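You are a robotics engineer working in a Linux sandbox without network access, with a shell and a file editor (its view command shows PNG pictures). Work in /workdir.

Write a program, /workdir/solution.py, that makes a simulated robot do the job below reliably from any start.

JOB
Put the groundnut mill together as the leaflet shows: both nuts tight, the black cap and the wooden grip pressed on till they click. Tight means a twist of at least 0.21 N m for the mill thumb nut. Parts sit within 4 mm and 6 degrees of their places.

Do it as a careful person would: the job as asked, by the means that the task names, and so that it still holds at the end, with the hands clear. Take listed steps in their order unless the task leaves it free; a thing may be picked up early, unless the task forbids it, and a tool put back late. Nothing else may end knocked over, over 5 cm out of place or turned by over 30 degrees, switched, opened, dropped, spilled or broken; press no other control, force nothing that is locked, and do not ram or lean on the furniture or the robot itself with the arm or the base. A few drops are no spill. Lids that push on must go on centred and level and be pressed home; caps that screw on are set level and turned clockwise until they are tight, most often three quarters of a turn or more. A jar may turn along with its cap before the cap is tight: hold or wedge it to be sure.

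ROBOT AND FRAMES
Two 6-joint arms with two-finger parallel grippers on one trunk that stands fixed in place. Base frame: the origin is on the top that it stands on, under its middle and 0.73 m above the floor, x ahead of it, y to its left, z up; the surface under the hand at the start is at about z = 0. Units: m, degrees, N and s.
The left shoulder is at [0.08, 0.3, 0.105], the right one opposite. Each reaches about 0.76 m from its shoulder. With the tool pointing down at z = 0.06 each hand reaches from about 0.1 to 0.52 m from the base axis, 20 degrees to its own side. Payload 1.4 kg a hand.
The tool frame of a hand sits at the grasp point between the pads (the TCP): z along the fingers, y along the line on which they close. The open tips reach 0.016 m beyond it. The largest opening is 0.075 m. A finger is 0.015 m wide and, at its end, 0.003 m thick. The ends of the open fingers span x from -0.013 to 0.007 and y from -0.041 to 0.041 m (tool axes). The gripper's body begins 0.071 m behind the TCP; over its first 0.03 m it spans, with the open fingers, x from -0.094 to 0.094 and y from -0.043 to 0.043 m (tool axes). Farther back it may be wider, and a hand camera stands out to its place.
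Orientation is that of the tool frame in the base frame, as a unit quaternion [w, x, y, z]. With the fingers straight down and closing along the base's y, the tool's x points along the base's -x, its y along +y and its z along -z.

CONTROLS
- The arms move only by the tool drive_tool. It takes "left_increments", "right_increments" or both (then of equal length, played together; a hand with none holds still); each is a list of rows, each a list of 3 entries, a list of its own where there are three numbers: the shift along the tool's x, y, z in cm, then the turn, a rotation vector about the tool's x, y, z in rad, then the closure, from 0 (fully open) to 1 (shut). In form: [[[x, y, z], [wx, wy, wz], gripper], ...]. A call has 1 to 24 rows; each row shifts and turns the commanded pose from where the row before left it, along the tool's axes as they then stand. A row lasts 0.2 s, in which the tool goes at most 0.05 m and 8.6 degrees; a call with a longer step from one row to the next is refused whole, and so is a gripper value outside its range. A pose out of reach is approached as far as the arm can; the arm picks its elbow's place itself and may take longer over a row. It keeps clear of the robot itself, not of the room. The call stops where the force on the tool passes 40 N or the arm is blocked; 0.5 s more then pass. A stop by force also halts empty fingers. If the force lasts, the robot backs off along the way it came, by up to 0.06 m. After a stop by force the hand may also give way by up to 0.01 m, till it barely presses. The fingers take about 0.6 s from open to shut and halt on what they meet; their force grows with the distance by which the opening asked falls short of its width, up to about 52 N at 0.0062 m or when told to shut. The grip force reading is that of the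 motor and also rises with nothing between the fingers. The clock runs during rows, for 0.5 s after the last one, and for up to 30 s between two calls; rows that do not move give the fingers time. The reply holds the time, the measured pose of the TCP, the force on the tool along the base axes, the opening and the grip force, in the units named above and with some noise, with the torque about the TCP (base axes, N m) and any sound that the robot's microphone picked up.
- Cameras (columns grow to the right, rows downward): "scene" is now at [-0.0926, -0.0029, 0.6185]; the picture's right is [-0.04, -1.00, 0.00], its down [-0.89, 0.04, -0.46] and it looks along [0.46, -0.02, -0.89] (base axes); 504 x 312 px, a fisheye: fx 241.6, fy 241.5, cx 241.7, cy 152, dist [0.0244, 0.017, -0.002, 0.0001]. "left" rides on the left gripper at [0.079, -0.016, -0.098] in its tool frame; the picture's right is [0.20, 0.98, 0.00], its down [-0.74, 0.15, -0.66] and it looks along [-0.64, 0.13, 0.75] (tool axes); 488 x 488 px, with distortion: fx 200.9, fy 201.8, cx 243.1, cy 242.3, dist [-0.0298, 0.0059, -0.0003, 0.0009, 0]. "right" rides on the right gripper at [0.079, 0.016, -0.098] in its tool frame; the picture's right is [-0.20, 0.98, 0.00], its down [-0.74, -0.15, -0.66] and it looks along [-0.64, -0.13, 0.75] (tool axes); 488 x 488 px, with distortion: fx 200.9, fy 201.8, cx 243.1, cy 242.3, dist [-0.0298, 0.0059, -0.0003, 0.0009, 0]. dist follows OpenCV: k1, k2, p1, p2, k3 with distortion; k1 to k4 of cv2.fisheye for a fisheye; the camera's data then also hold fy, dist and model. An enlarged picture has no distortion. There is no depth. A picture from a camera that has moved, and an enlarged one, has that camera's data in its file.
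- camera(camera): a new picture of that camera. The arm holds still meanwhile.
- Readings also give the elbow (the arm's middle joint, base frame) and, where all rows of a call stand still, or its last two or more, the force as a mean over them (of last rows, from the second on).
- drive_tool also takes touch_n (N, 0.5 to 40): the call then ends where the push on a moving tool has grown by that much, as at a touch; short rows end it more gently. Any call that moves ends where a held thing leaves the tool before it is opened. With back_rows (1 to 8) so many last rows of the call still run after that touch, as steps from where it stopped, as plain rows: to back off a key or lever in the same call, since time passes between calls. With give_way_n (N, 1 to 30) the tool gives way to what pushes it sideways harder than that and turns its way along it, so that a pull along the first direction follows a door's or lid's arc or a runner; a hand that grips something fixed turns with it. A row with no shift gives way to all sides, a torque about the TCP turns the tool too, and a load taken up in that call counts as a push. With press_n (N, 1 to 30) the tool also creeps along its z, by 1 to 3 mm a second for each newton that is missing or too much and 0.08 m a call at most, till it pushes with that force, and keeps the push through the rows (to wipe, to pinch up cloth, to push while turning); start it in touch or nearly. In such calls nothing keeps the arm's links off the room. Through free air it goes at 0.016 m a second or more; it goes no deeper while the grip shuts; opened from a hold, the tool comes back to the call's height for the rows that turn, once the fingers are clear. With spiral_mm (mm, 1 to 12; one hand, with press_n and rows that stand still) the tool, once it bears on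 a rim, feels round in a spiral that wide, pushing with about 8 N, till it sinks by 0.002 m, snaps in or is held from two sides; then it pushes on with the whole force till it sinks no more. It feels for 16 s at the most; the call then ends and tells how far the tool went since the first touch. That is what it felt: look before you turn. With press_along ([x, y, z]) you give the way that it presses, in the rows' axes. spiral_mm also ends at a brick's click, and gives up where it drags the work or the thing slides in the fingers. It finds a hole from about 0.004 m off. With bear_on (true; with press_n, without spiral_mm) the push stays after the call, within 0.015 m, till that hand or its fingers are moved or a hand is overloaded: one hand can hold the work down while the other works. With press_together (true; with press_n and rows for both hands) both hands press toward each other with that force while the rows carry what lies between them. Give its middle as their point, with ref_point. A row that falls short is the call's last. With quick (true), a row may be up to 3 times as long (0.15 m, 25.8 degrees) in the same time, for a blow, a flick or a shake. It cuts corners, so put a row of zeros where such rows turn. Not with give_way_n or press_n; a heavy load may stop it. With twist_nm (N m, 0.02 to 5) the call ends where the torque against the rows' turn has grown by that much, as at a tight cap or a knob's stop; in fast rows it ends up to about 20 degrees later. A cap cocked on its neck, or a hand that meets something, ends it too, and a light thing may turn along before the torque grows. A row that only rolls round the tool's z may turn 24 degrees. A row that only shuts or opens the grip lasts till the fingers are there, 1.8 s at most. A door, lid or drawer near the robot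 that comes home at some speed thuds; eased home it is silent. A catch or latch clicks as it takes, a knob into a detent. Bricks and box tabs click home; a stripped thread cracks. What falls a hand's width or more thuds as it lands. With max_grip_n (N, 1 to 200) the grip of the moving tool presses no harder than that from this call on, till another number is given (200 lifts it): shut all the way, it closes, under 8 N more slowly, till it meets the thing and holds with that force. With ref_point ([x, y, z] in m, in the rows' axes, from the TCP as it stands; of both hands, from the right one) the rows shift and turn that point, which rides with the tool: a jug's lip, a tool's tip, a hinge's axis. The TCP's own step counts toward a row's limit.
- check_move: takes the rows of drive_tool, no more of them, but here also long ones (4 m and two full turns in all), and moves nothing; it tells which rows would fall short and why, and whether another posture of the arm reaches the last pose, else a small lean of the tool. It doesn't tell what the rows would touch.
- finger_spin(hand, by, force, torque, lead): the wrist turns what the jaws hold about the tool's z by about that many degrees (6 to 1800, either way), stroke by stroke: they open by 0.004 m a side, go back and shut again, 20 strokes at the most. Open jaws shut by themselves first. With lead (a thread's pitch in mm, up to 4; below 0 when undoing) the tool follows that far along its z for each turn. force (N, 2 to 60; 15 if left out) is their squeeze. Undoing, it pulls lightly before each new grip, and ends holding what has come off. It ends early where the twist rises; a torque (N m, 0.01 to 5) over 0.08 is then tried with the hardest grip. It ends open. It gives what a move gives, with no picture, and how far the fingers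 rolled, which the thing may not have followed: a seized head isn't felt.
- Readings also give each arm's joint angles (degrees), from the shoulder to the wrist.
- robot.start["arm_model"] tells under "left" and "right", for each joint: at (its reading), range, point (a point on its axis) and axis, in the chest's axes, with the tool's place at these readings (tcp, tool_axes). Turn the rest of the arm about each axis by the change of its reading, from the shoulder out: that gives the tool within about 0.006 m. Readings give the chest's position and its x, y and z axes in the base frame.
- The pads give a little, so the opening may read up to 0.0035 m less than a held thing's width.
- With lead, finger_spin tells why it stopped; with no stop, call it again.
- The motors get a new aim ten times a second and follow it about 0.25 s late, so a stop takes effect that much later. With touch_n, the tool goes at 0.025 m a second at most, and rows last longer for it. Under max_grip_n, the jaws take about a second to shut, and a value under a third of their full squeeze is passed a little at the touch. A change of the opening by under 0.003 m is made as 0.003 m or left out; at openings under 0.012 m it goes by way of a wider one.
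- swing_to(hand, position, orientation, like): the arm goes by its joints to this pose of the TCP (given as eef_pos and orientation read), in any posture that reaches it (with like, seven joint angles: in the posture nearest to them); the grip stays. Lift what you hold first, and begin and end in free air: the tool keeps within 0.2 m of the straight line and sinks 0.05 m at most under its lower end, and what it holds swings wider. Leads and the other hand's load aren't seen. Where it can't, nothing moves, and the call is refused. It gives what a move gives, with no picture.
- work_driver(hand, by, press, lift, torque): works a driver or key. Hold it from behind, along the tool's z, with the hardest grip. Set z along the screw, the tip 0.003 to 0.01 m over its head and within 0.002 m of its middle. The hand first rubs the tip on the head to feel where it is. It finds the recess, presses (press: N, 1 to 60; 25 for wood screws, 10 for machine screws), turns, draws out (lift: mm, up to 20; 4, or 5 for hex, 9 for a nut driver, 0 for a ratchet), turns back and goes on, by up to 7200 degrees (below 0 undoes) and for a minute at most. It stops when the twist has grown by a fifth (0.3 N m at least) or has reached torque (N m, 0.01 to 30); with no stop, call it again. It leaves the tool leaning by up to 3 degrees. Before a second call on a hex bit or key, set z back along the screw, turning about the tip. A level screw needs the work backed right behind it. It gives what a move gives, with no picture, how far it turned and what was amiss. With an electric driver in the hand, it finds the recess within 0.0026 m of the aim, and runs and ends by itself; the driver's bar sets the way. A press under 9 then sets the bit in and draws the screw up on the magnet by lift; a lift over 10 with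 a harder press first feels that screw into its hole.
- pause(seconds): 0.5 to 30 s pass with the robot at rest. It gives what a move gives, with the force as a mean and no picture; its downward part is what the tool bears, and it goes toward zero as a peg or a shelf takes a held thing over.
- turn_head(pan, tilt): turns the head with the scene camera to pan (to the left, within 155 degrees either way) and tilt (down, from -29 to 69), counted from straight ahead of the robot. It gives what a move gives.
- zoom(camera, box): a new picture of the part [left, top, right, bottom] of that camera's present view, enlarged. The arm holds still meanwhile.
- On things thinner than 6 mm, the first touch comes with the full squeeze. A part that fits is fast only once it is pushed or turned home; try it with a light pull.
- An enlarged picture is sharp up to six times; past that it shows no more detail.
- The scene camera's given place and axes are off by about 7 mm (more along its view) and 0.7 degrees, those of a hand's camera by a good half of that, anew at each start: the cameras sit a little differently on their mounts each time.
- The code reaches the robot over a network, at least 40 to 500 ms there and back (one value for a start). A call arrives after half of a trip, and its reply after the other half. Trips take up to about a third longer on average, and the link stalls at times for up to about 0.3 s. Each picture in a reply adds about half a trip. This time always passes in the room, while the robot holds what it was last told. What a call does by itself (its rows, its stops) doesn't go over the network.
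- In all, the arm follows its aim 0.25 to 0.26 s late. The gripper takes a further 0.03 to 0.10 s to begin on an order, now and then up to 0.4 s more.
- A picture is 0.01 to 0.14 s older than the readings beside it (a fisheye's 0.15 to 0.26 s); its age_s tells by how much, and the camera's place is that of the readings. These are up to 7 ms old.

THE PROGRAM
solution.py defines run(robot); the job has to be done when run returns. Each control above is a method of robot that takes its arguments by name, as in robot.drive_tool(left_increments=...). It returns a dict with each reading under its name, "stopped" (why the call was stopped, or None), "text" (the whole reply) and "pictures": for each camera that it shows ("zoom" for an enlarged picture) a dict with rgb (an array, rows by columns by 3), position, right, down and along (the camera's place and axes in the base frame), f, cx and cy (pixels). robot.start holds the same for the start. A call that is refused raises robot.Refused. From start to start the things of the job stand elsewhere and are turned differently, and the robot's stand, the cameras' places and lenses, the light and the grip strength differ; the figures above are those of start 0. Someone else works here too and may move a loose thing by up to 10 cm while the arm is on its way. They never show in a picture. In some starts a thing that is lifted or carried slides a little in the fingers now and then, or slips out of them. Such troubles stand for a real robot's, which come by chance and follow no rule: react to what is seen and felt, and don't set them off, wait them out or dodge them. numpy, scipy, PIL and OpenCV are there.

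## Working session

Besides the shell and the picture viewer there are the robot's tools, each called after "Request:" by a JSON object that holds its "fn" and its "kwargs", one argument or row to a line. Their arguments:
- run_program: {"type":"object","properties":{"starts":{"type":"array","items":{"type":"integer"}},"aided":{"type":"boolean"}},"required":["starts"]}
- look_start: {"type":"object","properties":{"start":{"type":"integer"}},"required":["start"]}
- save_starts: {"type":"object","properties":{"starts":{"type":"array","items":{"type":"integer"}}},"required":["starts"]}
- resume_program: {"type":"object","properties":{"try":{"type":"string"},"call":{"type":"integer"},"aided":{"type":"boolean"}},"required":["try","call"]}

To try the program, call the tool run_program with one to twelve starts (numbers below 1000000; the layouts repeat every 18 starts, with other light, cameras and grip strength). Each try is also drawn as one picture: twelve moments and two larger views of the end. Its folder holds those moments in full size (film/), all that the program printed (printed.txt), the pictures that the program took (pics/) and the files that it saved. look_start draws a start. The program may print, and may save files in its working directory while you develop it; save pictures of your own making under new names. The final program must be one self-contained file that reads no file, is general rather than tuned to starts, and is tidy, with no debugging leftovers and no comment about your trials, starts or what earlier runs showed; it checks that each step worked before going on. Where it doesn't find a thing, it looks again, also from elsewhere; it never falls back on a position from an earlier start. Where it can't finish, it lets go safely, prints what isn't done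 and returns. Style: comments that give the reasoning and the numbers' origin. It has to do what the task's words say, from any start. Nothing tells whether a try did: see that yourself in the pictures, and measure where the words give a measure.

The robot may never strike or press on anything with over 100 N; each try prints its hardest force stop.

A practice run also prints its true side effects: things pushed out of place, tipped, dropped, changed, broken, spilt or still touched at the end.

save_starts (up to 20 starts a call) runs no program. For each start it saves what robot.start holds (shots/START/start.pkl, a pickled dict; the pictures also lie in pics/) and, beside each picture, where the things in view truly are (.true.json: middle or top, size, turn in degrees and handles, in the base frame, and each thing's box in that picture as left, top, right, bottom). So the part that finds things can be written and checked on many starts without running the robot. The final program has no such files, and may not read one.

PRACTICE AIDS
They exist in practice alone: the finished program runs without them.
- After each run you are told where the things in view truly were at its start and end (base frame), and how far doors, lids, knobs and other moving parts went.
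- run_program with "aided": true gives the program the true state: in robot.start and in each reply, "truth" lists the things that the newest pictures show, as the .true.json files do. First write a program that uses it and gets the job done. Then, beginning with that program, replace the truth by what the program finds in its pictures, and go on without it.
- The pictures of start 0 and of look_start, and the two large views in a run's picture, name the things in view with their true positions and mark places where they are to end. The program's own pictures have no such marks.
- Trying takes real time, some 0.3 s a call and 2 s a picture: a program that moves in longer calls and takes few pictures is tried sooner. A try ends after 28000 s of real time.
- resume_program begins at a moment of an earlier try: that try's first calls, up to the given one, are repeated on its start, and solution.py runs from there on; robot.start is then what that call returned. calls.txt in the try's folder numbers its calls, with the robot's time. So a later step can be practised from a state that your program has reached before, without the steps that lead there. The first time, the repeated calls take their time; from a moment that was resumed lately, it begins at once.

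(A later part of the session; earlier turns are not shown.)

```bash
cd /workdir/dev; cat p3_models.py p4_kin.py p5_find.py
```

```text
# ----------------------------------------------------------------------------
# The mill's parts (mm), measured in enlarged pictures. Each stands on z = 0.
# ----------------------------------------------------------------------------
POST, PIN = 72, 94  # how far the posts and the crank's pin are from the spindle

STAND = [box(-99.5, 99.5, -64.8, 64.8, 3.5, 20.6, "wood"),
         prism(rounded(89.8, 51.3, 18.2), 20.6, 30, "red", posts=False),
         Lathe([(14.8, 30), (14.8, 60.5, 0), (13.8, 61.5), (6.9, 61.5), (5.3, 60.4), (5.3, 30, 0)], colour="red")]
for end in (-POST, POST):
    STAND += [Lathe([(9.3, 30), (7.7, 38, 0), (7.7, 120.2), (0, 120.2)], (end, 0), "red"),
              Lathe([(4.5, 120.2), (4.5, 152.5, 0), (3.95, 152.6, 0), (3.95, 177, 0), (3, 178), (0, 178)], (end, 0))]

HOLDER = [box(-40, 40, -35, 35, 0, 45, "wood")]

MODELS = {
    "bowl": [Lathe([(50.9, 0), (56.1, 33, 0), (56.4, 34), (52.8, 34), (48.3, 3.6), (18.5, 3.6), (18.5, 22.3),
                    (16.4, 22.3), (16.4, 0)], colour="light")],
    "spindle": [Lathe([(3.5, 0, 0), (5, 1.5, 0), (5, 160), (0, 160)]),
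                Lathe([(3.5, 176, 0), (3.5, 184.3, 0), (2, 187), (0, 187)]), prism(hexagon(8.5), 160, 174.2),
                Block(np.c_[hexagon(8.5), [174.2] * 6], np.c_[hexagon(6.6), [176] * 6])],
    "lower burr": [Lathe([(27.9, 0), (27.9, 15), (5.5, 15), (5.5, 0)], colour="dark")],
    "upper burr": [Lathe([(27.9, 0), (27.9, 15), (13, 15), (13, 19), (11, 21), (5.5, 21), (5.5, 0)], colour="light")],
    "worm": [Lathe([(0, 0), (9.5, 0), (9.5, 34), (5.6, 34), (5.6, 0, 0)], colour="light"),
             Lathe([(9.5, 3, 0), (12.1, 5, 0), (12.1, 27, 0), (9.5, 30, 0)], colour="light", outline=False)],
    "hopper": [Lathe([(23.5, 0), (52.9, 34.1), (52.9, 46), (49.3, 46), (49.3, 34.2), (21, 0)], colour="red")],
    "bridge": [box(-62, -10, -7.1, 7.1, 0.6, 13.3, "light"), box(10, 62, -7.1, 7.1, 0.6, 13.3, "light")],
    "nut": [Lathe([(0, 0), (8.7, 0), (8.7, 6, 0), (14.7, 6), (14.7, 18.2, 0), (14, 19), (4, 19), (4, 1, 0)],
                  colour="gold")],
    "collar": [Lathe([(11, 0), (11, 30), (6.8, 30), (5.4, 28.6), (5.4, 0)], colour="light")],
    "crank": [Lathe([(12.3, 0), (12.3, 14.3), (4.6, 14.3), (4.6, 0, 0)], colour="red"),
              box(11, 83, -6.8, 6.8, 0.7, 10.6, "red"),
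              Lathe([(0, 0), (12, 0), (12, 14.5), (0, 14.5)], (PIN, 0), "red"),
              Lathe([(4, 14.5), (4, 38.3, 0), (2.3, 41), (0, 41)], (PIN, 0))],
    "cap": [Lathe([(0, 0), (11, 0), (11, 16), (6.5, 19.7, 0), (0, 20)], colour="dark")],
    "grip": [Lathe([(0, 0), (11, 0, 0), (11.8, 1), (11.8, 28, 0), (14.2, 42, 0), (12, 54.3, 0), (8, 56, 0),
                    (0, 56)], colour="wood")],
}
for end in (-1, 1):
    MODELS["hopper"] += [Lathe([(5.2, 26), (11, 26), (11, 52), (5.2, 52), (5.2, 26.1, 0)], (end * POST, 0), "red"),
                         box(*sorted([end * 51, end * 62]), -5.4, 5.4, 35, 46, "red")]
for x, bore in ((-POST, 5.3), (0, 5.9), (POST, 5.3)):
    MODELS["bridge"].append(Lathe([(12, 0), (12, 14), (bore, 14), (bore, 0)], (x, 0), "light"))


def hand_solids(opening):
    """What of its own hand the hand camera sees, a little oversize (tool axes)."""
    solids = [box(-94, 13, -52, 52, -101, -62)]
    for s in (-1, 1):
        def section(x0, x1, thick, z):
            y = s * (opening / MM / 2 - 0.6)
            return [(x0, y, z), (x1, y, z), (x1, y + s * thick, z), (x0, y + s * min(thick, 9), z)]
        knuckle = section(-18, 8.5, 7, -5)
        solids += [Block(section(-2, 8, 4, 17), knuckle), Block(knuckle, section(-62, 11, 28, -62))]
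    return solids


class Kind:
    """A sort of part. period is the turn about its axis after which it looks the
    same (0 for a round part); shade is a grey's (cool, bright), see Colours."""

    def __init__(self, name, solids, colour, period=0.0, shade=None, bore=None):
        self.name, self.solids, self.colour = name, solids, colour
        self.period, self.shade = period, shade
        self.bore = bore and [Lathe([bore, (bore[0], bore[1] - 1, 0)])]
        hull = hull_of(solids)
        self.middle = (hull.min(0) + hull.max(0)) / 2
        self.size = float(np.max(hull.max(0) - self.middle))
        self.skin = skin_of(solids, 4 * MM)
        # Points of the main colour: a few well within the part, many on its skin, and its corners.
        painted = [s for s in solids if s.colour == colour] or solids
        skins = [(skin_of([s], self.size / 3), s.hull().mean(0)) for s in painted]
        self.core = np.vstack([skin + 3 * MM * unit(middle - skin) for skin, middle in skins])
        self.patch = skin_of(painted, self.size / 8)
        self.corners = hull_of(painted)[ConvexHull(hull_of(painted)).vertices]


KINDS = {k.name: k for k in [
    Kind("plate", STAND[1:3], "red", np.pi), Kind("holder", HOLDER, "wood", np.pi),
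    Kind("bowl", MODELS["bowl"], "light", shade=(0.11, 0.0)),
    Kind("spindle", MODELS["spindle"], "light"),
    Kind("lower burr", MODELS["lower burr"], "dark", shade=(0.2, -0.5), bore=(5.5, 15)),
    Kind("upper burr", MODELS["upper burr"], "light", shade=(0.19, 0.05), bore=(5.5, 21)),
    Kind("worm", MODELS["worm"], "light", shade=(0.17, -0.1)),
    Kind("hopper", MODELS["hopper"], "red", np.pi),
    Kind("bridge", MODELS["bridge"], "light", np.pi, shade=(0.19, 0.05)),
    Kind("nut", MODELS["nut"], "gold"),
    Kind("collar", MODELS["collar"], "light", shade=(0.09, 0.2)),
    Kind("crank", MODELS["crank"], "red", 2 * np.pi),
    Kind("cap", MODELS["cap"], "dark", shade=(0.19, -0.75)),
    Kind("grip", MODELS["grip"], "wood")]}


# ----------------------------------------------------------------------------
# The arm's geometry.
# ----------------------------------------------------------------------------
def spins(axis, angles):
    """Rotation matrices about one coordinate axis, for an array of angles."""
    R = np.zeros(np.shape(angles) + (3, 3))
    i, j = (axis + 1) % 3, (axis + 2) % 3
    R[..., axis, axis] = 1
    R[..., i, i] = R[..., j, j] = np.cos(angles)
    R[..., j, i], R[..., i, j] = np.sin(angles), -np.sin(angles)
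    return R


MOVING = [0, 1, 3, 4, 5, 6]  # of the seven joints in the readings, the third is fixed
LEVEL_HAND = np.array([[0, 0, 1], [0, 1, 0], [-1, 0, 0]], float)  # fingers along x, camera below


def hand_axes(heading, tilt, roll=0.0):
    """Tool axes with the fingers `tilt` from straight down, towards `heading`."""
    return turn(UP * heading) @ spins(1, np.pi / 2 - tilt) @ spins(0, roll) @ LEVEL_HAND


class Linkage:
    """Closed-form kinematics for arrays of poses. The six joints are: azimuth,
    upper arm's elevation, elbow bend, wrist bend, wrist yaw and roll."""

    def __init__(self, model, chest):
        point, axis = np.array(model["point"]) + chest, unit(model["axis"])
        self.base, shoulder, elbow, wrist = point[0], point[1], point[3], point[4]
        ends = np.linalg.lstsq(np.c_[axis[5], -axis[6]], point[6] - point[5], rcond=None)[0]
        cross = point[6] + ends[1] * axis[6]  # where the yaw and roll axes meet
        tool = pose(np.array(model["tcp"]) + chest, np.array(model["tool_axes"]).T)
        self.shoulder = np.array([length((shoulder - self.base)[:2]), shoulder[2]])
        self.links = length(elbow - shoulder), length(wrist - elbow), length(cross - wrist)
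        self.offset = -carry(inverse(tool), cross)
        now = self.joints(tool)
        room = (np.array(model["range"]) - np.array(model["at"])[:, None])[MOVING] * DEG
        # Each joint's sense follows from its axis; these are the axes of mine.
        side = np.array([-np.sin(now[0]), np.cos(now[0]), 0])
        mine = [UP, -side, side, side, np.cross(unit(cross - wrist), side), tool[:3, 2]]
        self.sense = np.sign(np.sum(axis[MOVING] * mine, 1))
        self.zero = now - self.sense * np.array(model["at"])[MOVING] * DEG
        self.low, self.high = np.sort(now[:, None] + self.sense[:, None] * room, 1).T

    def from_readings(self, degrees):
        return self.zero + self.sense * np.array(degrees)[MOVING] * DEG

    def joints(self, T):
        """Joint angles for tool poses; NaN where the arm is too short."""
        R = T[..., :3, :3]
        w = T[..., :3, 3] - R @ self.offset - [*self.base[:2], 0]
        azimuth = np.arctan2(w[..., 1], w[..., 0])
        local = spins(2, -azimuth) @ R @ LEVEL_HAND.T
        yaw = np.arcsin(np.clip(local[..., 1, 0], -1, 1))
        pitch = np.arctan2(local[..., 2, 0], local[..., 0, 0])
        roll = np.arctan2(-local[..., 1, 2], local[..., 1, 1])
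        upper, fore, short = self.links
        out = np.hypot(w[..., 0], w[..., 1]) - self.shoulder[0] - short * np.cos(pitch)
        up = w[..., 2] - self.shoulder[1] - short * np.sin(pitch)
        with np.errstate(invalid="ignore"):
            bend = np.arccos((out ** 2 + up ** 2 - upper ** 2 - fore ** 2) / (2 * upper * fore))
        lift = np.arctan2(up, out) + np.arctan2(fore * np.sin(bend), upper + fore * np.cos(bend))
        return np.stack([azimuth, lift, bend, wrap(lift - bend - pitch), yaw, roll], -1)

    def skeleton(self, q):
        """Shoulder, elbow, wrist and wrist cross for joint angles."""
        slopes = np.cumsum(q[..., 1:4] * [1, -1, -1], -1)
        steps = np.stack([np.cos(slopes), np.sin(slopes)], -1) * np.array(self.links)[:, None]
        plane = self.shoulder + np.cumsum(np.concatenate([0 * steps[..., :1, :], steps], -2), -2)
        return np.stack([self.base[0] + plane[..., 0] * np.cos(q[..., :1]),
                         self.base[1] + plane[..., 0] * np.sin(q[..., :1]), plane[..., 1]], -1)

    def tool(self, q):
        q = np.asarray(q, float)
        T = np.zeros(q.shape[:-1] + (4, 4))
        T[..., :3, :3] = (spins(2, q[..., 0]) @ spins(1, q[..., 2] + q[..., 3] - q[..., 1])
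                          @ spins(2, q[..., 4]) @ spins(0, q[..., 5]) @ LEVEL_HAND)
        T[..., :3, 3] = self.skeleton(q)[..., 3, :] + T[..., :3, :3] @ self.offset
        T[..., 3, 3] = 1
        return T

    def slack(self, q):
        """How far the joints are from their nearest stop (negative: out of reach).
        A nearly straight elbow counts as a stop, as the arm is unsteady there; so does the
        fold of elbow and wrist at which check_move has the hand meet the upper arm."""
        room = np.minimum(np.minimum(q - self.low, self.high - q).min(-1), 160 * DEG - q[..., 2] - 0.42 * q[..., 3])
        return np.nan_to_num(np.minimum(room, q[..., 2] - 18 * DEG), nan=-1.0)


# ----------------------------------------------------------------------------
# Finding things on the table by colour, outline and edges.
# ----------------------------------------------------------------------------
def stitched(tiles, focal=850.0):
    """One picture from enlarged pictures that a camera took without moving."""
    ends = [(np.array([[0, 0], t["rgb"].shape[1::-1]]) - [t["cx"], t["cy"]]) / t["f"] for t in tiles]
    low, high = np.min(ends, (0, 1)), np.max(ends, (0, 1))
    size = tuple(int(n) for n in (high - low) * focal)
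    total, weight = 0, 1e-6
    for tile in tiles:
        k = focal / tile["f"]
        warp = np.c_[np.eye(2) * k, -low * focal - k * np.array([tile["cx"], tile["cy"]])]
        ramps = [np.minimum(np.arange(n) + 1, n - np.arange(n)) for n in tile["rgb"].shape[:2]]
        share = cv2.warpAffine(np.minimum.outer(*ramps).astype(np.float32) ** 2, warp, size)[..., None]
        total += share * cv2.warpAffine(tile["rgb"], warp, size, borderMode=cv2.BORDER_REPLICATE)
        weight += share
    return dict(tiles[0], rgb=(total / weight).astype(np.uint8), f=focal, cx=-low[0] * focal, cy=-low[1] * focal)


class Colours:
    """Sorts a view's pixels by their colour against the green table's, which
    cancels the camera's cast and the light. warm is log(red / green), cool is
    log(blue / green) and bright is log(green), each less the table's."""

    def __init__(self, view):
        log = cv2.GaussianBlur(view.log, (0, 0), 0.7)
        r, g, b = log.transpose(2, 0, 1)
        green = (g - r > 0.07) & (2 * g - r - b > 0.08) & (g > 3.6)
        r, g, b = (log - (np.median(log[green], 0) if green.any() else 0)).transpose(2, 0, 1)
        self.warm, self.cool, self.bright = r - g, b - g, g
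        self.blank = view.rgb.max(2) == 0
        # Measured (warm, cool): table within 0.06 of nought, greys (0.17, 0.1 to 0.2),
        # wood (0.42, -0.1 to -0.25), brass (0.38, -0.67), red paint (0.9, 0.1).
        red = self.warm > 0.6
        gold = ~red & (self.cool < -0.38) & (self.warm > 0.12)
        wood = ~red & ~gold & (self.warm > 0.29) & (self.cool < 0.03)
        # Black gloss mirrors the table's green, but darker than any shadow.
        self.table = ~gold & (0.7 * self.warm + 0.3 * self.cool < 0.085) & (self.bright > -0.8)
        grey = ~(red | gold | wood | self.table | self.blank)
        self.masks = {"red": red, "gold": gold, "wood": wood,
                      "light": grey & (self.bright > -0.65), "dark": grey & (self.bright < -0.15)}


def silhouette(view, scene, grown=0):
    """The pixels that the scene's solids cover, widened by `grown` pixels."""
    mask = np.zeros((view.height, view.width), np.uint8)
    for solids, T in scene:
        for solid in solids:
            points = carry(T, solid.hull())
            if np.max((points - view.eye[:3, 3]) @ view.eye[:3, 2]) > 0.01:
                cv2.fillConvexPoly(mask, cv2.convexHull(np.round(view.project(points)).astype(np.int32)), 1)
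    return cv2.dilate(mask, np.ones((2 * grown + 1,) * 2, np.uint8)) > 0


def outline_match(view, image, kind, poses, fine=True):
    """For each pose, the image's mean within the part's outline less that just
    outside it. For an image that is 1 on the part's colour, a true pose gives about 1."""
    def seen(points, poses):
        return view.project(points @ poses[:, :3, :3].transpose(0, 2, 1) + poses[:, None, :3, 3])

    scores = view.pick(image, seen(kind.patch if fine else kind.core, poses), 0.5).mean(1)
    likely = scores > (0 if fine else 0.55)
    angles = np.linspace(0, 2 * np.pi, 33 if fine else 13)[1:]
    ways = np.c_[np.cos(angles), np.sin(angles)]
    corners = seen(kind.corners, poses[likely])
    rim = np.take_along_axis(corners, np.argmax(corners @ ways.T, 1)[..., None], 1)
    rim = np.concatenate([rim, (rim + np.roll(rim, 1, 1)) / 2], 1)
    ways = np.vstack([ways, unit(ways + np.roll(ways, 1, 0))])
    scale = view.focal[0] / np.linalg.norm(poses[likely, :3, 3] - view.eye[:3, 3], axis=1)
    scores[likely] -= view.pick(image, rim + ways * scale[:, None, None] * (2 if fine else 5) * MM, 0.5).mean(1)
    return np.where(likely, scores, 0)


def grid(low, high, step):
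    x, y = np.meshgrid(*[np.arange(a, b + step / 2, step) for a, b in zip(low[:2], high[:2])])
    return np.c_[x.ravel(), y.ravel(), 0 * x.ravel()]


def search(view, colours, kind, rest, low, high, known, yaws=None, count=1):
    """Looks for a part that rests on the table in the pose `rest`, at any turn,
    with its middle between the corners low and high. `known` is the scene of
    things already placed. Returns (score, pose) for the likely spots, best first."""
    image = colours.masks[kind.colour].astype(np.float32)
    image[silhouette(view, known, 1) | colours.blank] = 0.5
    middle = carry(rest, kind.middle)
    if yaws is None:
        period = kind.period if rest[2, 2] ** 2 > 0.9 else 2 * np.pi
        yaws = np.arange(0, period + 1e-6, min(7 * MM / kind.size, 15 * DEG))
    spots = grid(low, high, np.clip(kind.size / 10, 3 * MM, 7 * MM)) + middle[2] * UP
    # Only spots near a rim of the right colour can hold the part.
    span = int(kind.size * view.focal[0] / length(spots.mean(0) - view.eye[:3, 3])) | 1
    share = view.pick(cv2.blur((image > 0.7).astype(np.float32), (span, span)), view.project(spots), 0)
    spots = spots[(share > 0.04) & (view.pick(cv2.dilate(colours.table.astype(np.uint8), np.ones((3 * span,) * 2)),
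                                             view.project(spots), 0) > 0)]
    if len(spots) == 0:
        return []
    poses = np.tile([upright((0, 0, 0), yaw) @ shifted(rest, -middle) for yaw in yaws], (len(spots), 1, 1, 1))
    poses[..., :3, 3] += spots[:, None]
    scores = np.stack([outline_match(view, image, kind, poses[:, j], False) for j in range(len(yaws))], 1)
    found = []
    while len(found) < 14 and scores.max() > 0.25 and sum(f[0] > 1.35 for f in found) < count:
        i, j = np.unravel_index(np.argmax(scores), scores.shape)
        # Trying the other quarter turns too tells the ends and sides of a nearly even part apart.
        quarters = range(int(round((yaws[-1] - yaws[0]) / (np.pi / 2))) or 1)
        starts = [turned_about(poses[i, j], n * np.pi / 2 * UP, spots[i]) for n in quarters]
        found.append(max((judged(view, colours, image, kind, T, known) for T in starts), key=lambda f: f[0]))
        scores[np.linalg.norm(spots - spots[i], axis=1) < kind.size + 8 * MM] = 0
    return sorted(found, key=lambda f: -f[0])


def judged(view, colours, image, kind, T, known):
    """Fits the part's edges from T. The score adds outline and edges, each up to
    1, and takes off for a grey of the wrong shade."""
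    for step in (3 * MM, 2 * MM, 1 * MM):
        turns = (0, -0.7, 0.7) if kind.period or abs(T[2, 2]) < 0.9 else (0,)
        near = np.array([shifted(turned_about(T, UP * n * step / kind.size, carry(T, kind.middle)), by)
                         for by in grid([-step] * 2, [step] * 2, step) for n in turns])
        scores = outline_match(view, image, kind, near)
        T = near[np.argmax(scores)]
    if scores.max() < 0.3:
        return float(scores.max()), T
    spread = ([3 * MM, 3 * MM, 0.3 * MM], [0.2 * DEG, 0.2 * DEG, 5 * DEG])
    T, support, _ = max((fit([view], kind.solids, T, known, spread, reach=reach * MM) for reach in (1.5, 4)),
                        key=lambda f: f[1])
    if kind.bore:
        # The bore is what tells a burr from the cooker's discs of the same size.
        support = (support + edge_support(view, kind.bore, T, known)) / 2
    score = outline_match(view, image, kind, T[None])[0] + support
    if kind.shade is not None:
        pixels = view.project(carry(T, kind.patch))
        pixels = pixels[view.pick(image, pixels, 0) > 0.7]
        if len(pixels):
            cool, bright = (np.percentile(view.pick(i, pixels, 0), 60) for i in (colours.cool, colours.bright))
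            score -= max(abs(cool - kind.shade[0]) - 0.03, 0) * 6 + max(abs(bright - kind.shade[1]) - 0.25, 0) * 2
    return float(score), T
```

```bash
cd /workdir/dev; cat p6_arm.py p7_plan.py
```

```text
# ----------------------------------------------------------------------------
# Driving an arm accurately in spite of its soft, sticky joints.
# ----------------------------------------------------------------------------
WIDEST = 0.075


class Trouble(Exception):
    """A step did not work out; the message says what was seen or felt."""


class Arm:
    """Poses given to and got from an Arm are true ones. Pictures supply what the motors'
    readings lack: the joints' `offsets`, and for the rest a turn (`bias`) and a shift (`drift`)."""

    # A joint follows only once its aim is this far beyond it (measured in small steps).
    PLAY = np.array([0.05, 0.1, 0.1, 0.75, 0.6, 0.7]) * DEG
    SAG = np.array([0.4, 1, 1, 2, 1.2, 1.2]) * DEG  # in free air no joint trails its aim by more
    STIFFNESS = np.array([200, 240, 190, 11, 11, 10])  # N m a radian, measured while pressing

    def __init__(self, robot, side, sounds):
        self.robot, self.side, self.sounds = robot, side, sounds
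        self.linkage = Linkage(robot.start["arm_model"][side], np.array(robot.start["chest position"]))
        self.offsets, self.bias, self.drift, self.sightings = np.zeros(6), np.eye(4), np.zeros(3), []
        self.read(robot.start)
        self.aim, self.gap = self.q.copy(), WIDEST
        self.lean = np.zeros(6)  # how much of its play each joint has taken up, -1 to 1
        self.lens = View(robot.start["pictures"][side])
        self.given_mount = inverse(self.linkage.tool(self.q)) @ self.lens.eye
        self.mount = self.given_mount
        self.at_mill = None  # the tool's true pose and the joints when the mill was last seen

    def read(self, reply):
        w, x, y, z = reply[self.side + "_orientation"]
        self.q = self.linkage.joints(pose(reply[self.side + "_eef_pos"], Rotation.from_quat([x, y, z, w]).as_matrix()))
        self.opening = reply[self.side + "_opening"]
        self.listen(reply)

    def listen(self, reply):
        heard = reply["text"].partition("heard:")[2].partition("\n")[0]
        self.sounds += heard.replace(",", " ").split()

    @property
    def tool(self):
        return self.tools(self.q)

    def tools(self, q):
        T = self.linkage.tool(q + self.offsets) @ self.bias
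        T[..., :3, 3] += self.drift
        return T

    def joints(self, T):
        T = np.array(T)
        T[..., :3, 3] -= self.drift
        return self.linkage.joints(T @ inverse(self.bias)) - self.offsets

    def is_at(self, T, q=None):
        """Takes note that the tool truly is at T, with the joints as they are or at q."""
        reading = self.linkage.tool((self.q if q is None else q) + self.offsets)
        self.bias, self.drift = pose(axes=reading[:3, :3].T @ T[:3, :3]), T[:3, 3] - reading[:3, 3]

    def learn(self, shift, angle):
        """Keeps the tool's present pose as a sighting, good to a shift and an angle, and fits
        the joints' offsets to all sightings. That carries what was seen over to other postures."""
        T = self.tool
        self.sightings = [s for s in self.sightings if np.abs(s[0] - self.q).max() > 6 * DEG]
        self.sightings.append((self.q, T, np.repeat([shift, angle], 3)))
        q, seen, errors = (np.array(column) for column in zip(*self.sightings))
        # Big joints are found up to a degree off, the wrist's up to 6; the arm's foot some millimetres.
        likely = np.r_[np.array([0.7, 0.7, 0.7, 3, 3, 4]) * DEG, [6 * MM] * 3]

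        def misses(x):
            tools = self.linkage.tool(q + x[:6])
            turns = Rotation.from_matrix(seen[:, :3, :3] @ tools[:, :3, :3].transpose(0, 2, 1)).as_rotvec()
            return np.r_[(np.c_[(seen - tools)[:, :3, 3] - x[6:], turns] / errors).ravel(), x / likely]
        self.offsets = least_squares(misses, np.r_[self.offsets, 0, 0, 0], x_scale=likely, loss="soft_l1").x[:6]
        self.is_at(T)

    def hand(self):
        """The hand as an entry of a scene: it hides things from its camera."""
        return hand_solids(self.opening), self.tool

    def look(self, points):
        """An enlarged picture of the given points from the hand's camera."""
        self.lens.eye = self.tool @ self.mount
        reply = self.robot.zoom(camera=self.side, box=self.lens.box_around(points))
        view = View(reply["pictures"]["zoom"])
        self.listen(reply)
        # The wrist creeps on after a move; the picture tells where it has got to.
        self.q = self.linkage.joints(view.eye @ inverse(self.given_mount))
        view.eye = self.tool @ self.mount
        return view

    def find_mount(self):
        """Places the camera on the hand by the two open fingertips, which must
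        show dark against a plain ground. Their corners lie at `tips`."""
        tips = np.array([[6.5, side * (self.opening / MM / 2 + 1.3), 15.5] for side in (-1, 1)]) * MM
        view = self.look(carry(self.tool, np.vstack([tips + [0, side * 0.022, 0] for side in (-1, 1)])))
        view.eye = self.given_mount
        grey = view.rgb.mean(2)
        dark = np.argwhere(grey < 0.55 * np.median(grey))[:, ::-1]
        seen = []
        for pixel in view.project(tips):
            near = dark[np.linalg.norm(dark - pixel, axis=1) < 0.1 * view.focal[0]]
            if len(near) < 50:
                raise Trouble(f"the {self.side} fingertips do not show")
            seen.append(near[near[:, 1] < near[:, 1].min() + 4].mean(0))
        offset = least_squares(lambda by: (view.project(tips + by * MM) - seen).ravel(), np.zeros(3)).x
        self.mount = shifted(self.given_mount, -offset * MM)

    def send(self, aims, gap=None, **how):
        """Plays joint aims as rows of drive_tool. A change of the fingers' gap comes
        first, in a row of its own. Returns why it stopped, or None."""
        gap = self.gap if gap is None else float(np.clip(gap, 0, WIDEST))
        rows, last = [], self.aim
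        for aim in [self.aim] * (gap != self.gap) + list(aims):
            whole = inverse(self.linkage.tool(last)) @ self.linkage.tool(aim)
            # A row may go 50 mm and 8.6 degrees at most.
            count = int(max(length(whole[:3, 3]) / 0.044, length(turn_of(whole)) / (7.5 * DEG))) + 1
            between = np.linspace(last, aim, count + 1)
            for a, b in zip(between, between[1:]):
                step = inverse(self.linkage.tool(a)) @ self.linkage.tool(b)
                rows.append((b, [(step[:3, 3] * 100).tolist(), turn_of(step).tolist(), 1 - gap / WIDEST]))
            last = aim
        for first in range(0, len(rows), 24):
            some, sag = rows[first:first + 24], self.aim - self.q
            reply = self.robot.drive_tool(**{self.side + "_increments": [row for _, row in some]}, **how)
            self.read(reply)
            self.gap = gap
            for aim, _ in some:
                self.lean = np.clip(self.lean + (aim - self.aim) / self.PLAY / 2, -1, 1)
                self.aim = aim
            if reply["stopped"] or "commanded pose is now the measured" in reply["text"]:
                self.aim, self.lean = self.q.copy(), np.zeros(6)
                return (reply["stopped"] or "it fell short").partition(";")[0]
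            if "out of reach" in reply["text"]:
                self.aim = self.q + sag
                return "it was out of reach"
        return None

    @property
    def sag(self):
        """How far the joints' load holds them back from their aims."""
        return self.aim - self.q - self.lean * self.PLAY

    def follow(self, path, gap=None, sag=None, **how):
        """Takes the joints along a path, aiming ahead of each by its sag and its play."""
        sag = self.sag if sag is None else sag
        aims, lean = [], self.lean
        for before, q in zip([self.q, *path], path):
            # The play is crossed gradually, or the readings' scatter would make it hunt.
            lean = np.clip(lean + (q - before) / (0.3 * DEG), -1, 1)
            aims.append(q + sag + lean * self.PLAY)
        stopped = self.send(aims + aims[-1:], gap, **how)
        if not stopped:
            self.lean = lean
        return stopped

    def through(self, poses, **how):
        path = self.joints(poses)
        if np.min(self.linkage.slack(path)) < -1 * DEG:
            raise Trouble("a move would leave the arm's reach")
        return self.follow(path, **how)

    def line(self, goal, speed=0.05, **how):
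        """Moves the tool straight to a pose, at `speed` in m/s."""
        start = self.tool
        far = max(length(goal[:3, 3] - start[:3, 3]), 0.15 * length(turn_of(inverse(start) @ goal)))
        count = int(far / (0.2 * speed)) + 1
        return self.through([blend(start, goal, (n + 1) / count) for n in range(count)], **how)

    def slopes(self, point):
        """How a point of the tool (tool axes) moves with each joint, 3 x 6."""
        return np.array([carry(T, point) - carry(self.tool, point) for T in self.tools(self.q + np.eye(6) * 1e-4)]).T / 1e-4

    def nudge(self, point, by, rows=1, force=0.0, **how):
        """Shifts a point of the tool by the three big joints alone. They have hardly any play, so
        this is the exact way to go a few millimetres. `force` (N) is added to the point's downward
        push: each joint is aimed ahead by as much as its share will bend it, or the soft wrist
        would turn the push aside."""
        slopes = self.slopes(point)
        step = np.r_[np.linalg.solve(slopes[:, :3], by), 0, 0, 0] - force * slopes[2] / self.STIFFNESS
        aims = [np.clip(self.aim + step * min(n / rows, 1), self.linkage.low, self.linkage.high) for n in range(1, rows + 2)]
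        return self.send(aims, **how)

    def settle(self, goal, point=(0, 0, 0), within=0.9 * MM):
        """Brings the tool to a pose, above all its `point` (tool axes)."""
        for attempt in range(4):
            miss = carry(goal, point) - carry(self.tool, point)
            if attempt < 2 and (length(turn_of(inverse(goal) @ self.tool)) > 0.9 * DEG or length(miss) > 5 * MM):
                stopped = self.line(goal)
            elif length(miss) > within:
                stopped = self.nudge(point, miss * (1 if length(miss) > 2 * MM else 0.7))
            else:
                return
            if stopped:
                raise Trouble(f"the {self.side} hand was stopped: {stopped}")

    def set_gap(self, gap, **how):
        return self.send([], gap, **how)


# ----------------------------------------------------------------------------
# Free space, grasps and routes.
# ----------------------------------------------------------------------------
def hand_balls(gap):
    """Balls (x, y, z, radius in tool axes) that cover a hand and its camera.
    A finger is a wedge that widens away from the camera at 45 degrees."""
    balls = []
    for z, xs, radius, out in ((13.5, (-2, 3.5), 2.5, 1.3), (7.5, (-9, -3, 3), 3.2, 2.2), (0, (-15, -6, 3.5), 4.5, 3),
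                               (-11, (-24, -11, 2), 6.5, 4.5), (-24, (-35, -18, -1), 9, 7.5),
                               (-40, (-54, -29, -3), 12, 10.5), (-59, (-82, -56, -30, -4), 14, 12.5)):
        balls += [(x, side * (gap / MM / 2 + out), z, radius) for x in xs for side in (-1, 1)]
    balls += [(x, y, -84, 16) for x in (-82, -57, -32, -7) for y in (-28, 0, 28)]
    balls += [(-68, 0, -105, 30), (-40, 0, -125, 33), (-44, 0, -162, 36), (12, 0, -119, 12), (42, 0, -116, 16),
              (84, -16, -111, 22), (84, 16, -111, 22)]
    return np.array(balls) * MM


def arm_balls(linkage, q):
    """Centres of balls of radius LINK that cover the arm from shoulder to wrist."""
    shoulder, elbow, wrist, cross = np.moveaxis(linkage.skeleton(q), -2, 0)
    flat = unit((cross - linkage.base) * [1, 1, 0])
    motor = cross + 0.045 * np.cross(unit(cross - wrist), np.cross(UP, flat))
    return np.stack([shoulder + s * (elbow - shoulder) for s in (0.2, 0.4, 0.6, 0.8)]
                    + [elbow + s * (wrist - elbow) for s in (0, 0.2, 0.4, 0.6, 0.8, 1)] + [cross, motor], -2)


LINK = 0.042


class Space:
    """What is in the way: the table, points on the things on it, and the wall on its left."""

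    def __init__(self, points, wall):
        self.tree, self.wall = cKDTree(points), wall

    def room(self, centres, radii):
        gap = self.tree.query(centres, distance_upper_bound=float(np.max(radii)) + 0.04)[0]
        return np.minimum(np.minimum(gap, self.wall - centres[..., 1]) - radii, 0.04)

    def clearance(self, arm, q, gap, load=None):
        """The least distance from arm, hand and load (points in tool axes) to anything,
        for each row of joints. The fingertips may come five times as near to the table."""
        T = arm.tools(q)
        balls, links = hand_balls(gap), arm_balls(arm.linkage, q + arm.offsets) + arm.drift
        centres = balls[:, :3] @ T[:, :3, :3].transpose(0, 2, 1) + T[:, None, :3, 3]
        small = balls[:, 3] < 0.01
        least = [self.room(centres[:, small], balls[small, 3]), self.room(centres[:, ~small], balls[~small, 3]),
                 self.room(links, LINK), (centres[..., 2] - balls[:, 3]) * np.where(balls[:, 2] > -0.02, 5, 1)]
        # The hand against its own upper arm and base; check_move stops the camera 90 and 118 mm from them.
        own = np.concatenate([links[:, :4], np.tile(arm.linkage.base + arm.drift + UP * [[-0.03], [0.02]], (len(q), 1, 1))], 1)
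        apart = np.linalg.norm(centres[:, [0, 1, -10, -8, -2, -1], None] - own[:, None], axis=3)
        least += [apart[:, :4].min(2) - LINK - 0.035, apart[:, 4:, :4].min(2) - 0.083, apart[:, 4:, 4:].min(2) - 0.11]
        if load is not None:
            points = load @ T[:, :3, :3].transpose(0, 2, 1) + T[:, None, :3, 3]
            least += [self.room(points, 0.002), points[..., 2],
                      np.linalg.norm(points[:, :, None] - own[:, None], axis=3).min(2) - LINK - 0.01]
        return np.min([each.min(1) for each in least], 0)

    def merit(self, arm, tools, gap):
        """How good tool poses are, from 0 (only just possible) to 1 (ample room and reach)."""
        q = arm.joints(tools.reshape(-1, 4, 4))
        merit = np.minimum((arm.linkage.slack(q) - 3 * DEG) / (10 * DEG), 1)
        able = merit > 0
        if able.any():
            merit[able] = np.minimum(merit[able], (self.clearance(arm, q[able], gap) - 3 * MM) / (9 * MM))
        return merit.reshape(tools.shape[:-2])

    def route(self, arm, goal, gap, load=None):
        """Joint angles that lead from where the arm is to `goal` through free air:
        the shortest way over a net of way points, its legs checked only as needed."""
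        ends = np.array([arm.q, goal])
        raised = arm.joints(lifted(arm.tools(ends), [0.025, 0.05, 0.09, 0.15])).reshape(-1, 6)
        back = arm.joints([T @ pose((0, 0, -d)) for T in arm.tools(ends) for d in (0.04, 0.08)])
        inward = -np.sign(arm.linkage.base[1])
        net = [arm.joints(pose([*(arm.linkage.base[:2] + r * np.array([np.cos(a), np.sin(a)])), z], hand_axes(a, t * DEG)))
               for a in inward * np.arange(-30, 91, 15) * DEG for r in (0.2, 0.29, 0.38, 0.47)
               for z, t in ((0.1, 15), (0.18, 25), (0.27, 42), (0.36, 70))]
        nodes = np.vstack([raised, back, net])
        nodes = nodes[arm.linkage.slack(nodes) > 3 * DEG]
        nodes = np.vstack([ends, nodes[self.clearance(arm, nodes, gap, load) > 0.008]])
        places, tight = arm.tools(nodes)[:, :3, 3], self.clearance(arm, ends, gap, load)
        if tight[1] < 0:
            raise Trouble(f"there is no room for the {arm.side} arm where it is to go")
        far = (np.linalg.norm(places[:, None] - places, axis=2)
               + 0.1 * np.linalg.norm(nodes[:, None] - nodes, axis=2))
        for margin in (0.022, 0.012):
            cost, checked = far + 0.03, set()
            for _ in range(400):
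                total, before = dijkstra(cost, indices=0, return_predecessors=True)
                if not np.isfinite(total[1]):
                    break
                chain = [1]
                while chain[0]:
                    chain.insert(0, before[chain[0]])
                legs = [leg for leg in zip(chain, chain[1:]) if leg not in checked]
                if not legs:
                    return nodes[chain]
                for i, j in legs:
                    checked.add((i, j))
                    q = np.linspace(nodes[i], nodes[j], int(far[i, j] / 0.012) + 2)
                    # Close to a tight start or goal the margin may be as small as it is there.
                    away = np.linalg.norm(arm.tools(q)[:, None, :3, 3] - places[:2], axis=2)
                    needed = np.minimum(np.min(tight - 0.002 + 0.15 * away, 1), margin)
                    if np.any(self.clearance(arm, q, gap, load) < needed):
                        cost[i, j] = cost[j, i] = np.inf
        raise Trouble(f"there is no free way for the {arm.side} arm")


class Grasp:
    """A way to hold a part: the tool's pose in the part's frame and the width
    between the pads (given in mm and degrees). `slant` leans the whole hand about its
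    heading, for a sloping wall. `cost` counts against it when there is a choice."""

    def __init__(self, point, heading, tilt, width, floor=0.0, depth=None, slant=0.0, cost=0.0):
        lean = turn(slant * DEG * np.array([np.cos(heading * DEG), np.sin(heading * DEG), 0]))
        axes = lean @ hand_axes(heading * DEG, tilt * DEG)
        if depth is None:
            # The pads take the point as deep between them as leaves the tips 3 mm over the floor.
            spare = point[2] - floor - 3 - 6 * abs(axes[2, 0])
            depth = np.clip(16 - spare / max(-axes[2, 2], 0.1), 3, 13)
        self.tool = pose((np.array(point) - axes @ [1, 0, depth]) * MM, axes)
        self.point, self.width, self.slanted = np.array(point) * MM, width * MM, lean @ UP if slant else None
        self.gap = min(self.width + (24 if slant else 18) * MM, WIDEST)
        self.cost = cost + abs(min(abs(tilt), abs(abs(tilt) - 90)) - 25) / 200


def grasps_for(name):
    tilts = (-15, 0, 12, 22, 28, 34, 39, 43)
    sideways = [s * t for s in (-1, 1) for t in range(50, 131, 8)]
    if name in ("lower burr", "upper burr"):
        return [Grasp((0, 0, 9), 0, t, 56) for t in tilts]
    if name == "bowl":
        return [Grasp((0, 0, 18), 0, t, 37.8, floor=5.3) for t in tilts]
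    if name == "spindle":
        return [Grasp((0, 0, z), 0, t, 10) for z in (125, 145) for t in (22, 28, 34, 39, 45, 55)]
    if name == "hopper":
        # Across the wall, clear of the ears. The pads settle midway between the cone's slope and the upright rim.
        return [Grasp((48.5 * np.cos(a * DEG), 48.5 * np.sin(a * DEG), 40), a + 90 * s, t, 9, depth=5, slant=17 * s)
                for a in range(30, 151, 12) for s in (-1, 1) for t in tilts]
    if name == "bridge":
        # Across the middle ring the fingers can turn 24 degrees before they meet the bar.
        # Held by its far half, its near end would hide everything from the camera.
        return ([Grasp((-28, 0, 8), 0, t, 13.6, cost=0.15) for t in tilts]
                + [Grasp((0, 0, 8), h, t, 24, cost=0.01 * (24 - abs(h))) for h in (-24, -16, 16, 24) for t in tilts])
    if name == "crank":
        return ([Grasp((x, 0, 7), h, t, 13.6) for x in (30, 55) for h in (0, 180) for t in tilts]
                + [Grasp((0, 0, 8), h, t, 26, cost=0.1) for h in (-24, 24, 156, 204) for t in tilts]
                + [Grasp((PIN, 0, 29), h, t, 8, floor=15, cost=0.3) for h in range(0, 360, 20) for t in tilts])
    if name == "grip":
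        return [Grasp((0, 0, 20), 0, t, 23.6, depth=9) for t in sideways]
    height, width = {"worm": (22, 24.2), "nut": (13, 29.2), "collar": (19, 22), "cap": (11, 22)}[name]
    return [Grasp((0, 0, height), 0, t, width) for t in tilts]


def alike(kind, T):
    """The poses in which a part at T looks the same."""
    period = kind.period or 10 * DEG
    return np.array([T @ upright((0, 0, 0), a) for a in np.arange(0, 2 * np.pi - 1e-6, period)])


def lifted(poses, heights):
    out = np.repeat(poses[..., None, :, :], len(heights), -3)
    out[..., 2, 3] += heights
    return out
```

```bash
cd /workdir/dev; cat p8_table.py
```

```text
# ----------------------------------------------------------------------------
# What is where, and the moves that every step shares.
# ----------------------------------------------------------------------------
class Seat:
    """A part's place in the stand's frame (mm). On its way down the part passes `gates`:
    heights at which it meets a peg, each with the points of the part that must be on
    target there. It is let go `drop` above its place."""

    def __init__(self, name, height, gates, x=0, yaw=0, drop=2):
        self.name, self.height, self.release = name, height * MM, (height + drop) * MM
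        self.gates = [(z * MM, np.array(mouths) * MM) for z, mouths in gates]
        self.top = self.gates[0][0] if name != "hopper" else TIP * MM  # above this it is clear of the mill
        self.place = upright((x * MM, 0, height * MM), yaw * DEG)


BOSS, STUD, TIP = 62, 178, 217  # the heights of the boss, the studs and the seated spindle
BORE = [(0, 0, 0)]
# In the leaflet's order. The stand's x points to the left; the leaflet has the crank to the right.
# The hand does not fit down between the posts, so burrs and worm slide the last of their way.
SEATS = [Seat("bowl", 30, [(BOSS, BORE)]),
         Seat("spindle", 30, [(BOSS, BORE)]),
         Seat("lower burr", 62, [(TIP, BORE)], drop=70),
         Seat("upper burr", 77, [(TIP, BORE)], drop=55),
         Seat("worm", 98, [(TIP, BORE)], drop=34),
         Seat("hopper", 94, [(STUD - 26, [(-POST, 0, 26), (POST, 0, 26)])]),
         Seat("bridge", 146, [(TIP, BORE), (STUD, [(-POST, 0, 0), (POST, 0, 0)])]),
         Seat("nut", 160, [(STUD, BORE)], x=POST, drop=8),
         Seat("nut", 160, [(STUD, BORE)], x=-POST, drop=8),
         Seat("collar", 160, [(TIP, BORE)]),
         Seat("crank", 190, [(TIP, BORE)], yaw=180),
         Seat("cap", 204.5, [(TIP, BORE)]),
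         Seat("grip", 204.5, [(231, BORE)], x=-PIN)]
SPINDLE, CRANK, CAP, GRIP = 1, 10, 11, 12
DROOPING = SEATS[CRANK].place @ pose((0, 0, 0.9 * MM), spins(1, 2.6 * DEG))  # the crank in its play, under the cap

PARK = np.array([0, 130, 75, 40, 0, 0]) * DEG  # folded up and back, out of the head's view
BENCH = np.array([0.04, -0.45]), np.array([0.68, 0.62])  # all of the table that the arms reach
STAND_SKIN = skin_of(STAND, 4 * MM)


class Part:
    def __init__(self, name, T):
        self.name, self.kind, self.T = name, KINDS[name], T
        self.reach = None  # how well a hand will get at it when its turn comes, once that is known

    @property
    def middle(self):
        return carry(self.T, self.kind.middle)


class Hold:
    """A part in a hand. T is the part's pose in tool axes."""

    def __init__(self, arm, part, grasp, T):
        self.arm, self.part, self.grasp, self.T = arm, part, grasp, T

    @property
    def pose(self):
        return self.arm.tool @ self.T

    @property
    def empty(self):
        """The pads give, so a held part reads about 1.5 mm narrower than it is."""
        return abs(self.arm.opening + 1.5 * MM - self.grasp.width) > 4.5 * MM

    def tool_for(self, goal):
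        return goal @ inverse(self.T)

    def point(self, of_part=(0, 0, 0)):
        return carry(self.T, of_part)


def rests_of(name):
    """The poses in which a part may rest on the table, the usual one first."""
    if name == "grip":  # on its bulge and its narrow end
        return [pose((0, 0, 11.8 * MM), spins(1, 86.7 * DEG))]
    return [np.eye(4)]


class Table:
    def __init__(self, robot):
        self.robot, self.sounds = robot, []
        self.arms = [Arm(robot, "left", self.sounds), Arm(robot, "right", self.sounds)]
        self.stand = self.head = self.left_edge = self.hold = None
        self.loose, self.fitted, self.clutter = [], [], np.zeros((0, 3))

    def parts(self, but=()):
        """The parts at rest."""
        return [p for p in self.fitted + self.loose if p not in but and not (self.hold and p is self.hold.part)]

    def scene(self, *but):
        """Everything at rest with a known shape and place."""
        return [(STAND, self.stand)] + [(p.kind.solids, p.T) for p in self.parts(but)]

    def load(self):
        """The held part as a scene."""
        return [(self.hold.part.kind.solids, self.hold.pose)] if self.hold else []

    def named(self, name):
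        return [p for p in self.loose if p.name == name]

    def space(self, arm, but=(), more=()):
        other = self.arms[arm is self.arms[0]]
        ways = unit([w for w in np.ndindex(5, 5, 5) if 0 in w or 4 in w] - np.array(2))
        balls = np.vstack([arm_balls(other.linkage, PARK), other.linkage.base, other.linkage.base - 0.04 * UP,
                           carry(other.linkage.tool(PARK), hand_balls(0.05)[::5, :3]),
                           [(-0.025, 0, z) for z in np.arange(0, 0.7, 0.04)],  # the head's pole
                           [(0.005, 0, 0.03), (0, 0, 0.07)]])  # its foot, as far out as check_move guards it
        # A grab rail runs along the wall, 35 mm beyond the table's edge; the wall is 85 mm beyond.
        rail = [(x, self.left_edge + 0.035, z) for x in np.arange(-0.4, 0.7, 0.01) for z in (0.28, 0.3, 0.32)]
        return Space(np.vstack([carry(self.stand, STAND_SKIN), self.clutter, rail,
                                (balls[:, None] + LINK * ways).reshape(-1, 3) + arm.drift]
                               + [carry(p.T, p.kind.skin) for p in self.parts(but) + list(more)]),
                     self.left_edge + 0.08)

    # ---- looking with the head

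    def head_view(self, points=None):
        """The head's view of some points, or else of the whole table."""
        if points is not None:
            return View(self.robot.zoom(camera="scene", box=self.head.box_around(points))["pictures"]["zoom"],
                        self.head.eye)
        pixels = self.head.project(grid(*BENCH, 0.1))
        low = np.maximum(pixels.min(0), 0)
        high = np.minimum(pixels.max(0) + 10, [self.head.width, self.head.height])
        side = 134  # enlarged nearly four times, a pixel is under a millimetre
        lefts, tops = (np.linspace(a, b - side, int(np.ceil((b - a - 8) / (side - 8)))).astype(int).tolist()
                       for a, b in zip(low, high))
        return View(stitched([self.robot.zoom(camera="scene", box=[x, y, x + side, y + side])["pictures"]["zoom"]
                              for x in lefts for y in tops]), self.head.eye)

    def find_stand(self, view):
        """Finds the stand, and corrects the head camera so that it stands level on z = 0."""
        if self.stand is None:
            found = search(view, Colours(view), KINDS["plate"], np.eye(4), *BENCH, [])
            if not found:
                raise Trouble("the stand does not show")
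            rough, reach = found[0][1], 0.015
        else:
            rough, reach = self.stand, 0.04
        solids = STAND + [Placed(p.kind.solids, inverse(rough) @ p.T) for p in self.fitted]
        starts = sorted((slide_to_edges(view, solids, turned_about(rough, UP * a * DEG, rough[:3, 3]), [], reach)
                         for a in range(-12, 13, 2)), key=lambda start: -start[1])
        T, support, _ = max((fit([view], solids, T, [], (reach, [0.7 * DEG, 0.7 * DEG, 10 * DEG]), rough)
                             for T, _ in starts[:3]), key=lambda f: f[1])
        if support < 0.35:
            raise Trouble("the stand does not show")
        level = upright([*T[:2, 3], 0], np.pi / 2 + wrap(yaw_of(T) - np.pi / 2, np.pi))
        if self.stand is None:
            view.eye = self.head.eye = upright(level[:3, 3], yaw_of(T)) @ inverse(T) @ view.eye
        elif np.abs(carry(level, hull_of(STAND)) - carry(self.stand, hull_of(STAND))).max() < 8 * MM:
            return
        for part in self.fitted:
            part.T = level @ inverse(self.stand) @ part.T
        self.stand = level
        for arm in self.arms:
            arm.at_mill = None

    def survey(self):
        """Parks the arms and finds the parts still to be fitted, and all else that is in the way."""
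        for arm in self.arms:
            self.park(arm)
        view = self.head_view()
        self.find_stand(view)
        colours = Colours(view)
        self.loose = [p for p in self.loose if not self.has_gone(view, colours, p)]
        self.identify(view, colours, *BENCH)
        self.map_clutter(view, colours)

    def has_gone(self, view, colours, part):
        """Whether bare table shows where the part was. The slim spindle goes with its holder."""
        if part.name == "spindle" and part.T[2, 2] > 0.9:
            return all(self.has_gone(view, colours, holder) for holder in self.named("holder"))
        pixels = view.project(carry(part.T, part.kind.core))
        return view.pick(colours.table & ~colours.blank, pixels, False).mean() > 0.3

    def missing(self, name):
        wanted = 1 if name == "holder" else sum(seat.name == name for seat in SEATS[len(self.fitted):])
        return wanted - len(self.named(name))

    def identify(self, view, colours, low, high):
        """Looks for the missing parts between two corners on the table. Large and brightly
        coloured things come first: they then explain their share of the picture."""
        for name in ("holder", "bowl", "hopper", "crank", "bridge", "nut", "grip", "upper burr",
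                     "lower burr", "collar", "worm", "cap"):
            count = self.missing(name)
            if count > 0:
                found = search(view, colours, KINDS[name], rests_of(name)[0], low, high, self.scene(), count=count)
                self.loose += [Part(name, T) for score, T in found[:count] if score > 0.9]
        if self.missing("spindle"):
            self.loose += [Part("spindle", shifted(holder.T, 6 * MM * UP)) for holder in self.named("holder")]

    def map_clutter(self, view, colours):
        """Whatever is neither table nor a known thing is taken to be as big as it could
        be: a column on each spot, as high as the picture stays covered above it."""
        links = [([Lathe([(0, -70), (70, -35), (70, 35), (0, 70)])], pose(centre)) for arm in self.arms
                 for centre in np.vstack([arm_balls(arm.linkage, arm.q)[:5], arm.linkage.base])]
        plates = [([box(-55, 55, -125, 125, 0, 20)], pose(arm.linkage.base * [1, 1, 0])) for arm in self.arms]
        known = silhouette(view, self.scene() + links + plates, 5) | colours.blank
        spots = grid(BENCH[0] - [0, 0.1], BENCH[1] + 0.08, 0.008)
        on_table = view.pick(colours.table & ~colours.blank, view.project(spots), False)
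        self.left_edge = float(np.percentile(spots[on_table & (spots[:, 0] > 0.2), 1], 99.8))
        strange = cv2.morphologyEx((~colours.table & ~known).astype(np.uint8), cv2.MORPH_OPEN, np.ones((3, 3))) > 0
        spots = spots[spots[:, 1] < self.left_edge - 0.012]
        columns = spots[:, None] + np.arange(0, 0.28, 0.008)[:, None] * UP
        pixels = view.project(columns)
        covered = view.pick(strange, pixels, False)
        standing = np.cumprod(covered | ~view.inside(pixels) | view.pick(known, pixels, True), 1) > 0
        standing &= np.cumsum(covered[:, ::-1] | ~view.inside(pixels)[:, ::-1], 1)[:, ::-1] > 0
        self.clutter = columns[standing & covered[:, :1]]

    # ---- moving

    def load_points(self, arm):
        return self.hold.point(skin_of(self.hold.part.kind.solids, 0.012)) if self.hold and self.hold.arm is arm else None

    def travel(self, arm, goal, gap=None):
        """Takes the arm through free air to a tool pose or to joint angles."""
        goal = arm.joints(goal) if np.ndim(goal) == 2 else goal
        if arm.linkage.slack(goal) < 0:
            raise Trouble(f"a pose is out of the {arm.side} arm's reach")
        nodes = [arm.q, goal]
        if self.stand is not None:
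            nodes = self.space(arm).route(arm, goal, max(arm.opening, gap or 0), self.load_points(arm))
        path = []
        for a, b in zip(nodes, nodes[1:]):
            step = inverse(arm.tools(a)) @ arm.tools(b)
            count = int(max(length(step[:3, 3]) / 0.028, np.abs(b - a).max() / (5 * DEG))) + 3
            path += [a + (b - a) * (1 - np.cos(np.pi * (n + 1) / count)) / 2 for n in range(count)]
        stopped = arm.follow(path, gap)
        if stopped:
            raise Trouble(f"the {arm.side} arm was stopped on its way: {stopped}")
        arm.aim = arm.q + np.clip(arm.aim - arm.q, -arm.SAG, arm.SAG)

    def park(self, arm):
        if np.abs(arm.q - PARK).max() > 4 * DEG:
            self.travel(arm, PARK, WIDEST if self.load_points(arm) is None else None)

    def vantage(self, arm, room):
        """Goes to a place, `room` clear of things, from which the hand's camera sees the whole mill."""
        heading = np.arctan2(*(self.stand[:2, 3] - arm.linkage.base[:2])[::-1])
        back = np.array([np.cos(heading), np.sin(heading), 0])
        views = np.array([pose(self.stand[:3, 3] - d * back + z * UP, hand_axes(heading, t * DEG))
                          for d in (0.07, 0.11, 0.15, 0.2, 0.25) for z, t in ((0.26, 32), (0.22, 25), (0.17, 18))])
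        q = arm.joints(views)
        free = np.minimum(self.space(arm).clearance(arm, np.nan_to_num(q), max(arm.gap, 0.04)), room)
        self.travel(arm, views[np.argmax(np.where(arm.linkage.slack(q) > 4 * DEG, free, -1))])

    def bring_out(self, arm):
        """Only one arm is out at a time. Its first move is to get its bearings."""
        self.park(self.arms[arm is self.arms[0]])
        if arm.at_mill is None:
            self.vantage(arm, 0.04)
            self.get_bearings(arm)
        arm.is_at(*arm.at_mill)

    def get_bearings(self, arm, also=()):
        """Corrects the arm's readings by how its camera sees the stand and the parts that sit firmly on it.
        A true fit has a support of 0.5 to 0.7, a false one about 0.3. Returns the picture, which shows `also` too."""
        firm = [p for p in self.parts(self.loose) if p.name in ("bowl", "hopper", "bridge")]
        mill = STAND + [Placed(p.kind.solids, inverse(self.stand) @ p.T) for p in firm]
        rest = [(p.kind.solids, p.T) for p in self.parts(firm)]
        guess, found = (arm.tool, arm.q), []
        for roll in (None, 0, -5, 5)[arm.at_mill is None:]:
            arm.is_at(*guess)
            view = arm.look(np.vstack([carry(self.stand, hull_of(STAND) * (1.1 if roll is None else 1.5))]
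                                      + [carry(T, hull_of(solids)) for solids, T in self.load() + list(also)]))
            for attempt in range(5):
                others, before = rest + [arm.hand()] + self.load(), arm.tool
                if roll is not None and not attempt:
                    start = turned_about(self.stand, view.eye[:3, 2] * roll * DEG, self.stand[:3, 3] + 0.08 * UP)
                    T, support = locate(view, mill, start, others, (0.025, 5 * DEG), 0.036, wide=True)
                else:
                    T, support = locate(view, mill, self.stand, others, (6 * MM, 1.5 * DEG), 0.012,
                                        carry(inverse(self.stand), before[:3, 3]))
                arm.is_at(self.stand @ inverse(T) @ before)
                view.eye = arm.tool @ arm.mount
                if length((arm.tool - before)[:3, 3]) < 3 * MM:
                    break
            found.append((support, arm.tool, view))
            if support > 0.52:
                break
        support, tool, view = max(found, key=lambda f: f[0])
        if support < 0.42:
            arm.is_at(*guess)
            arm.at_mill = None
            raise Trouble(f"the {arm.side} hand's camera does not make out the stand")
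        arm.is_at(tool)
        arm.learn(2 * MM, 0.5 * DEG)
        arm.at_mill = arm.tool, arm.q
        return view
```

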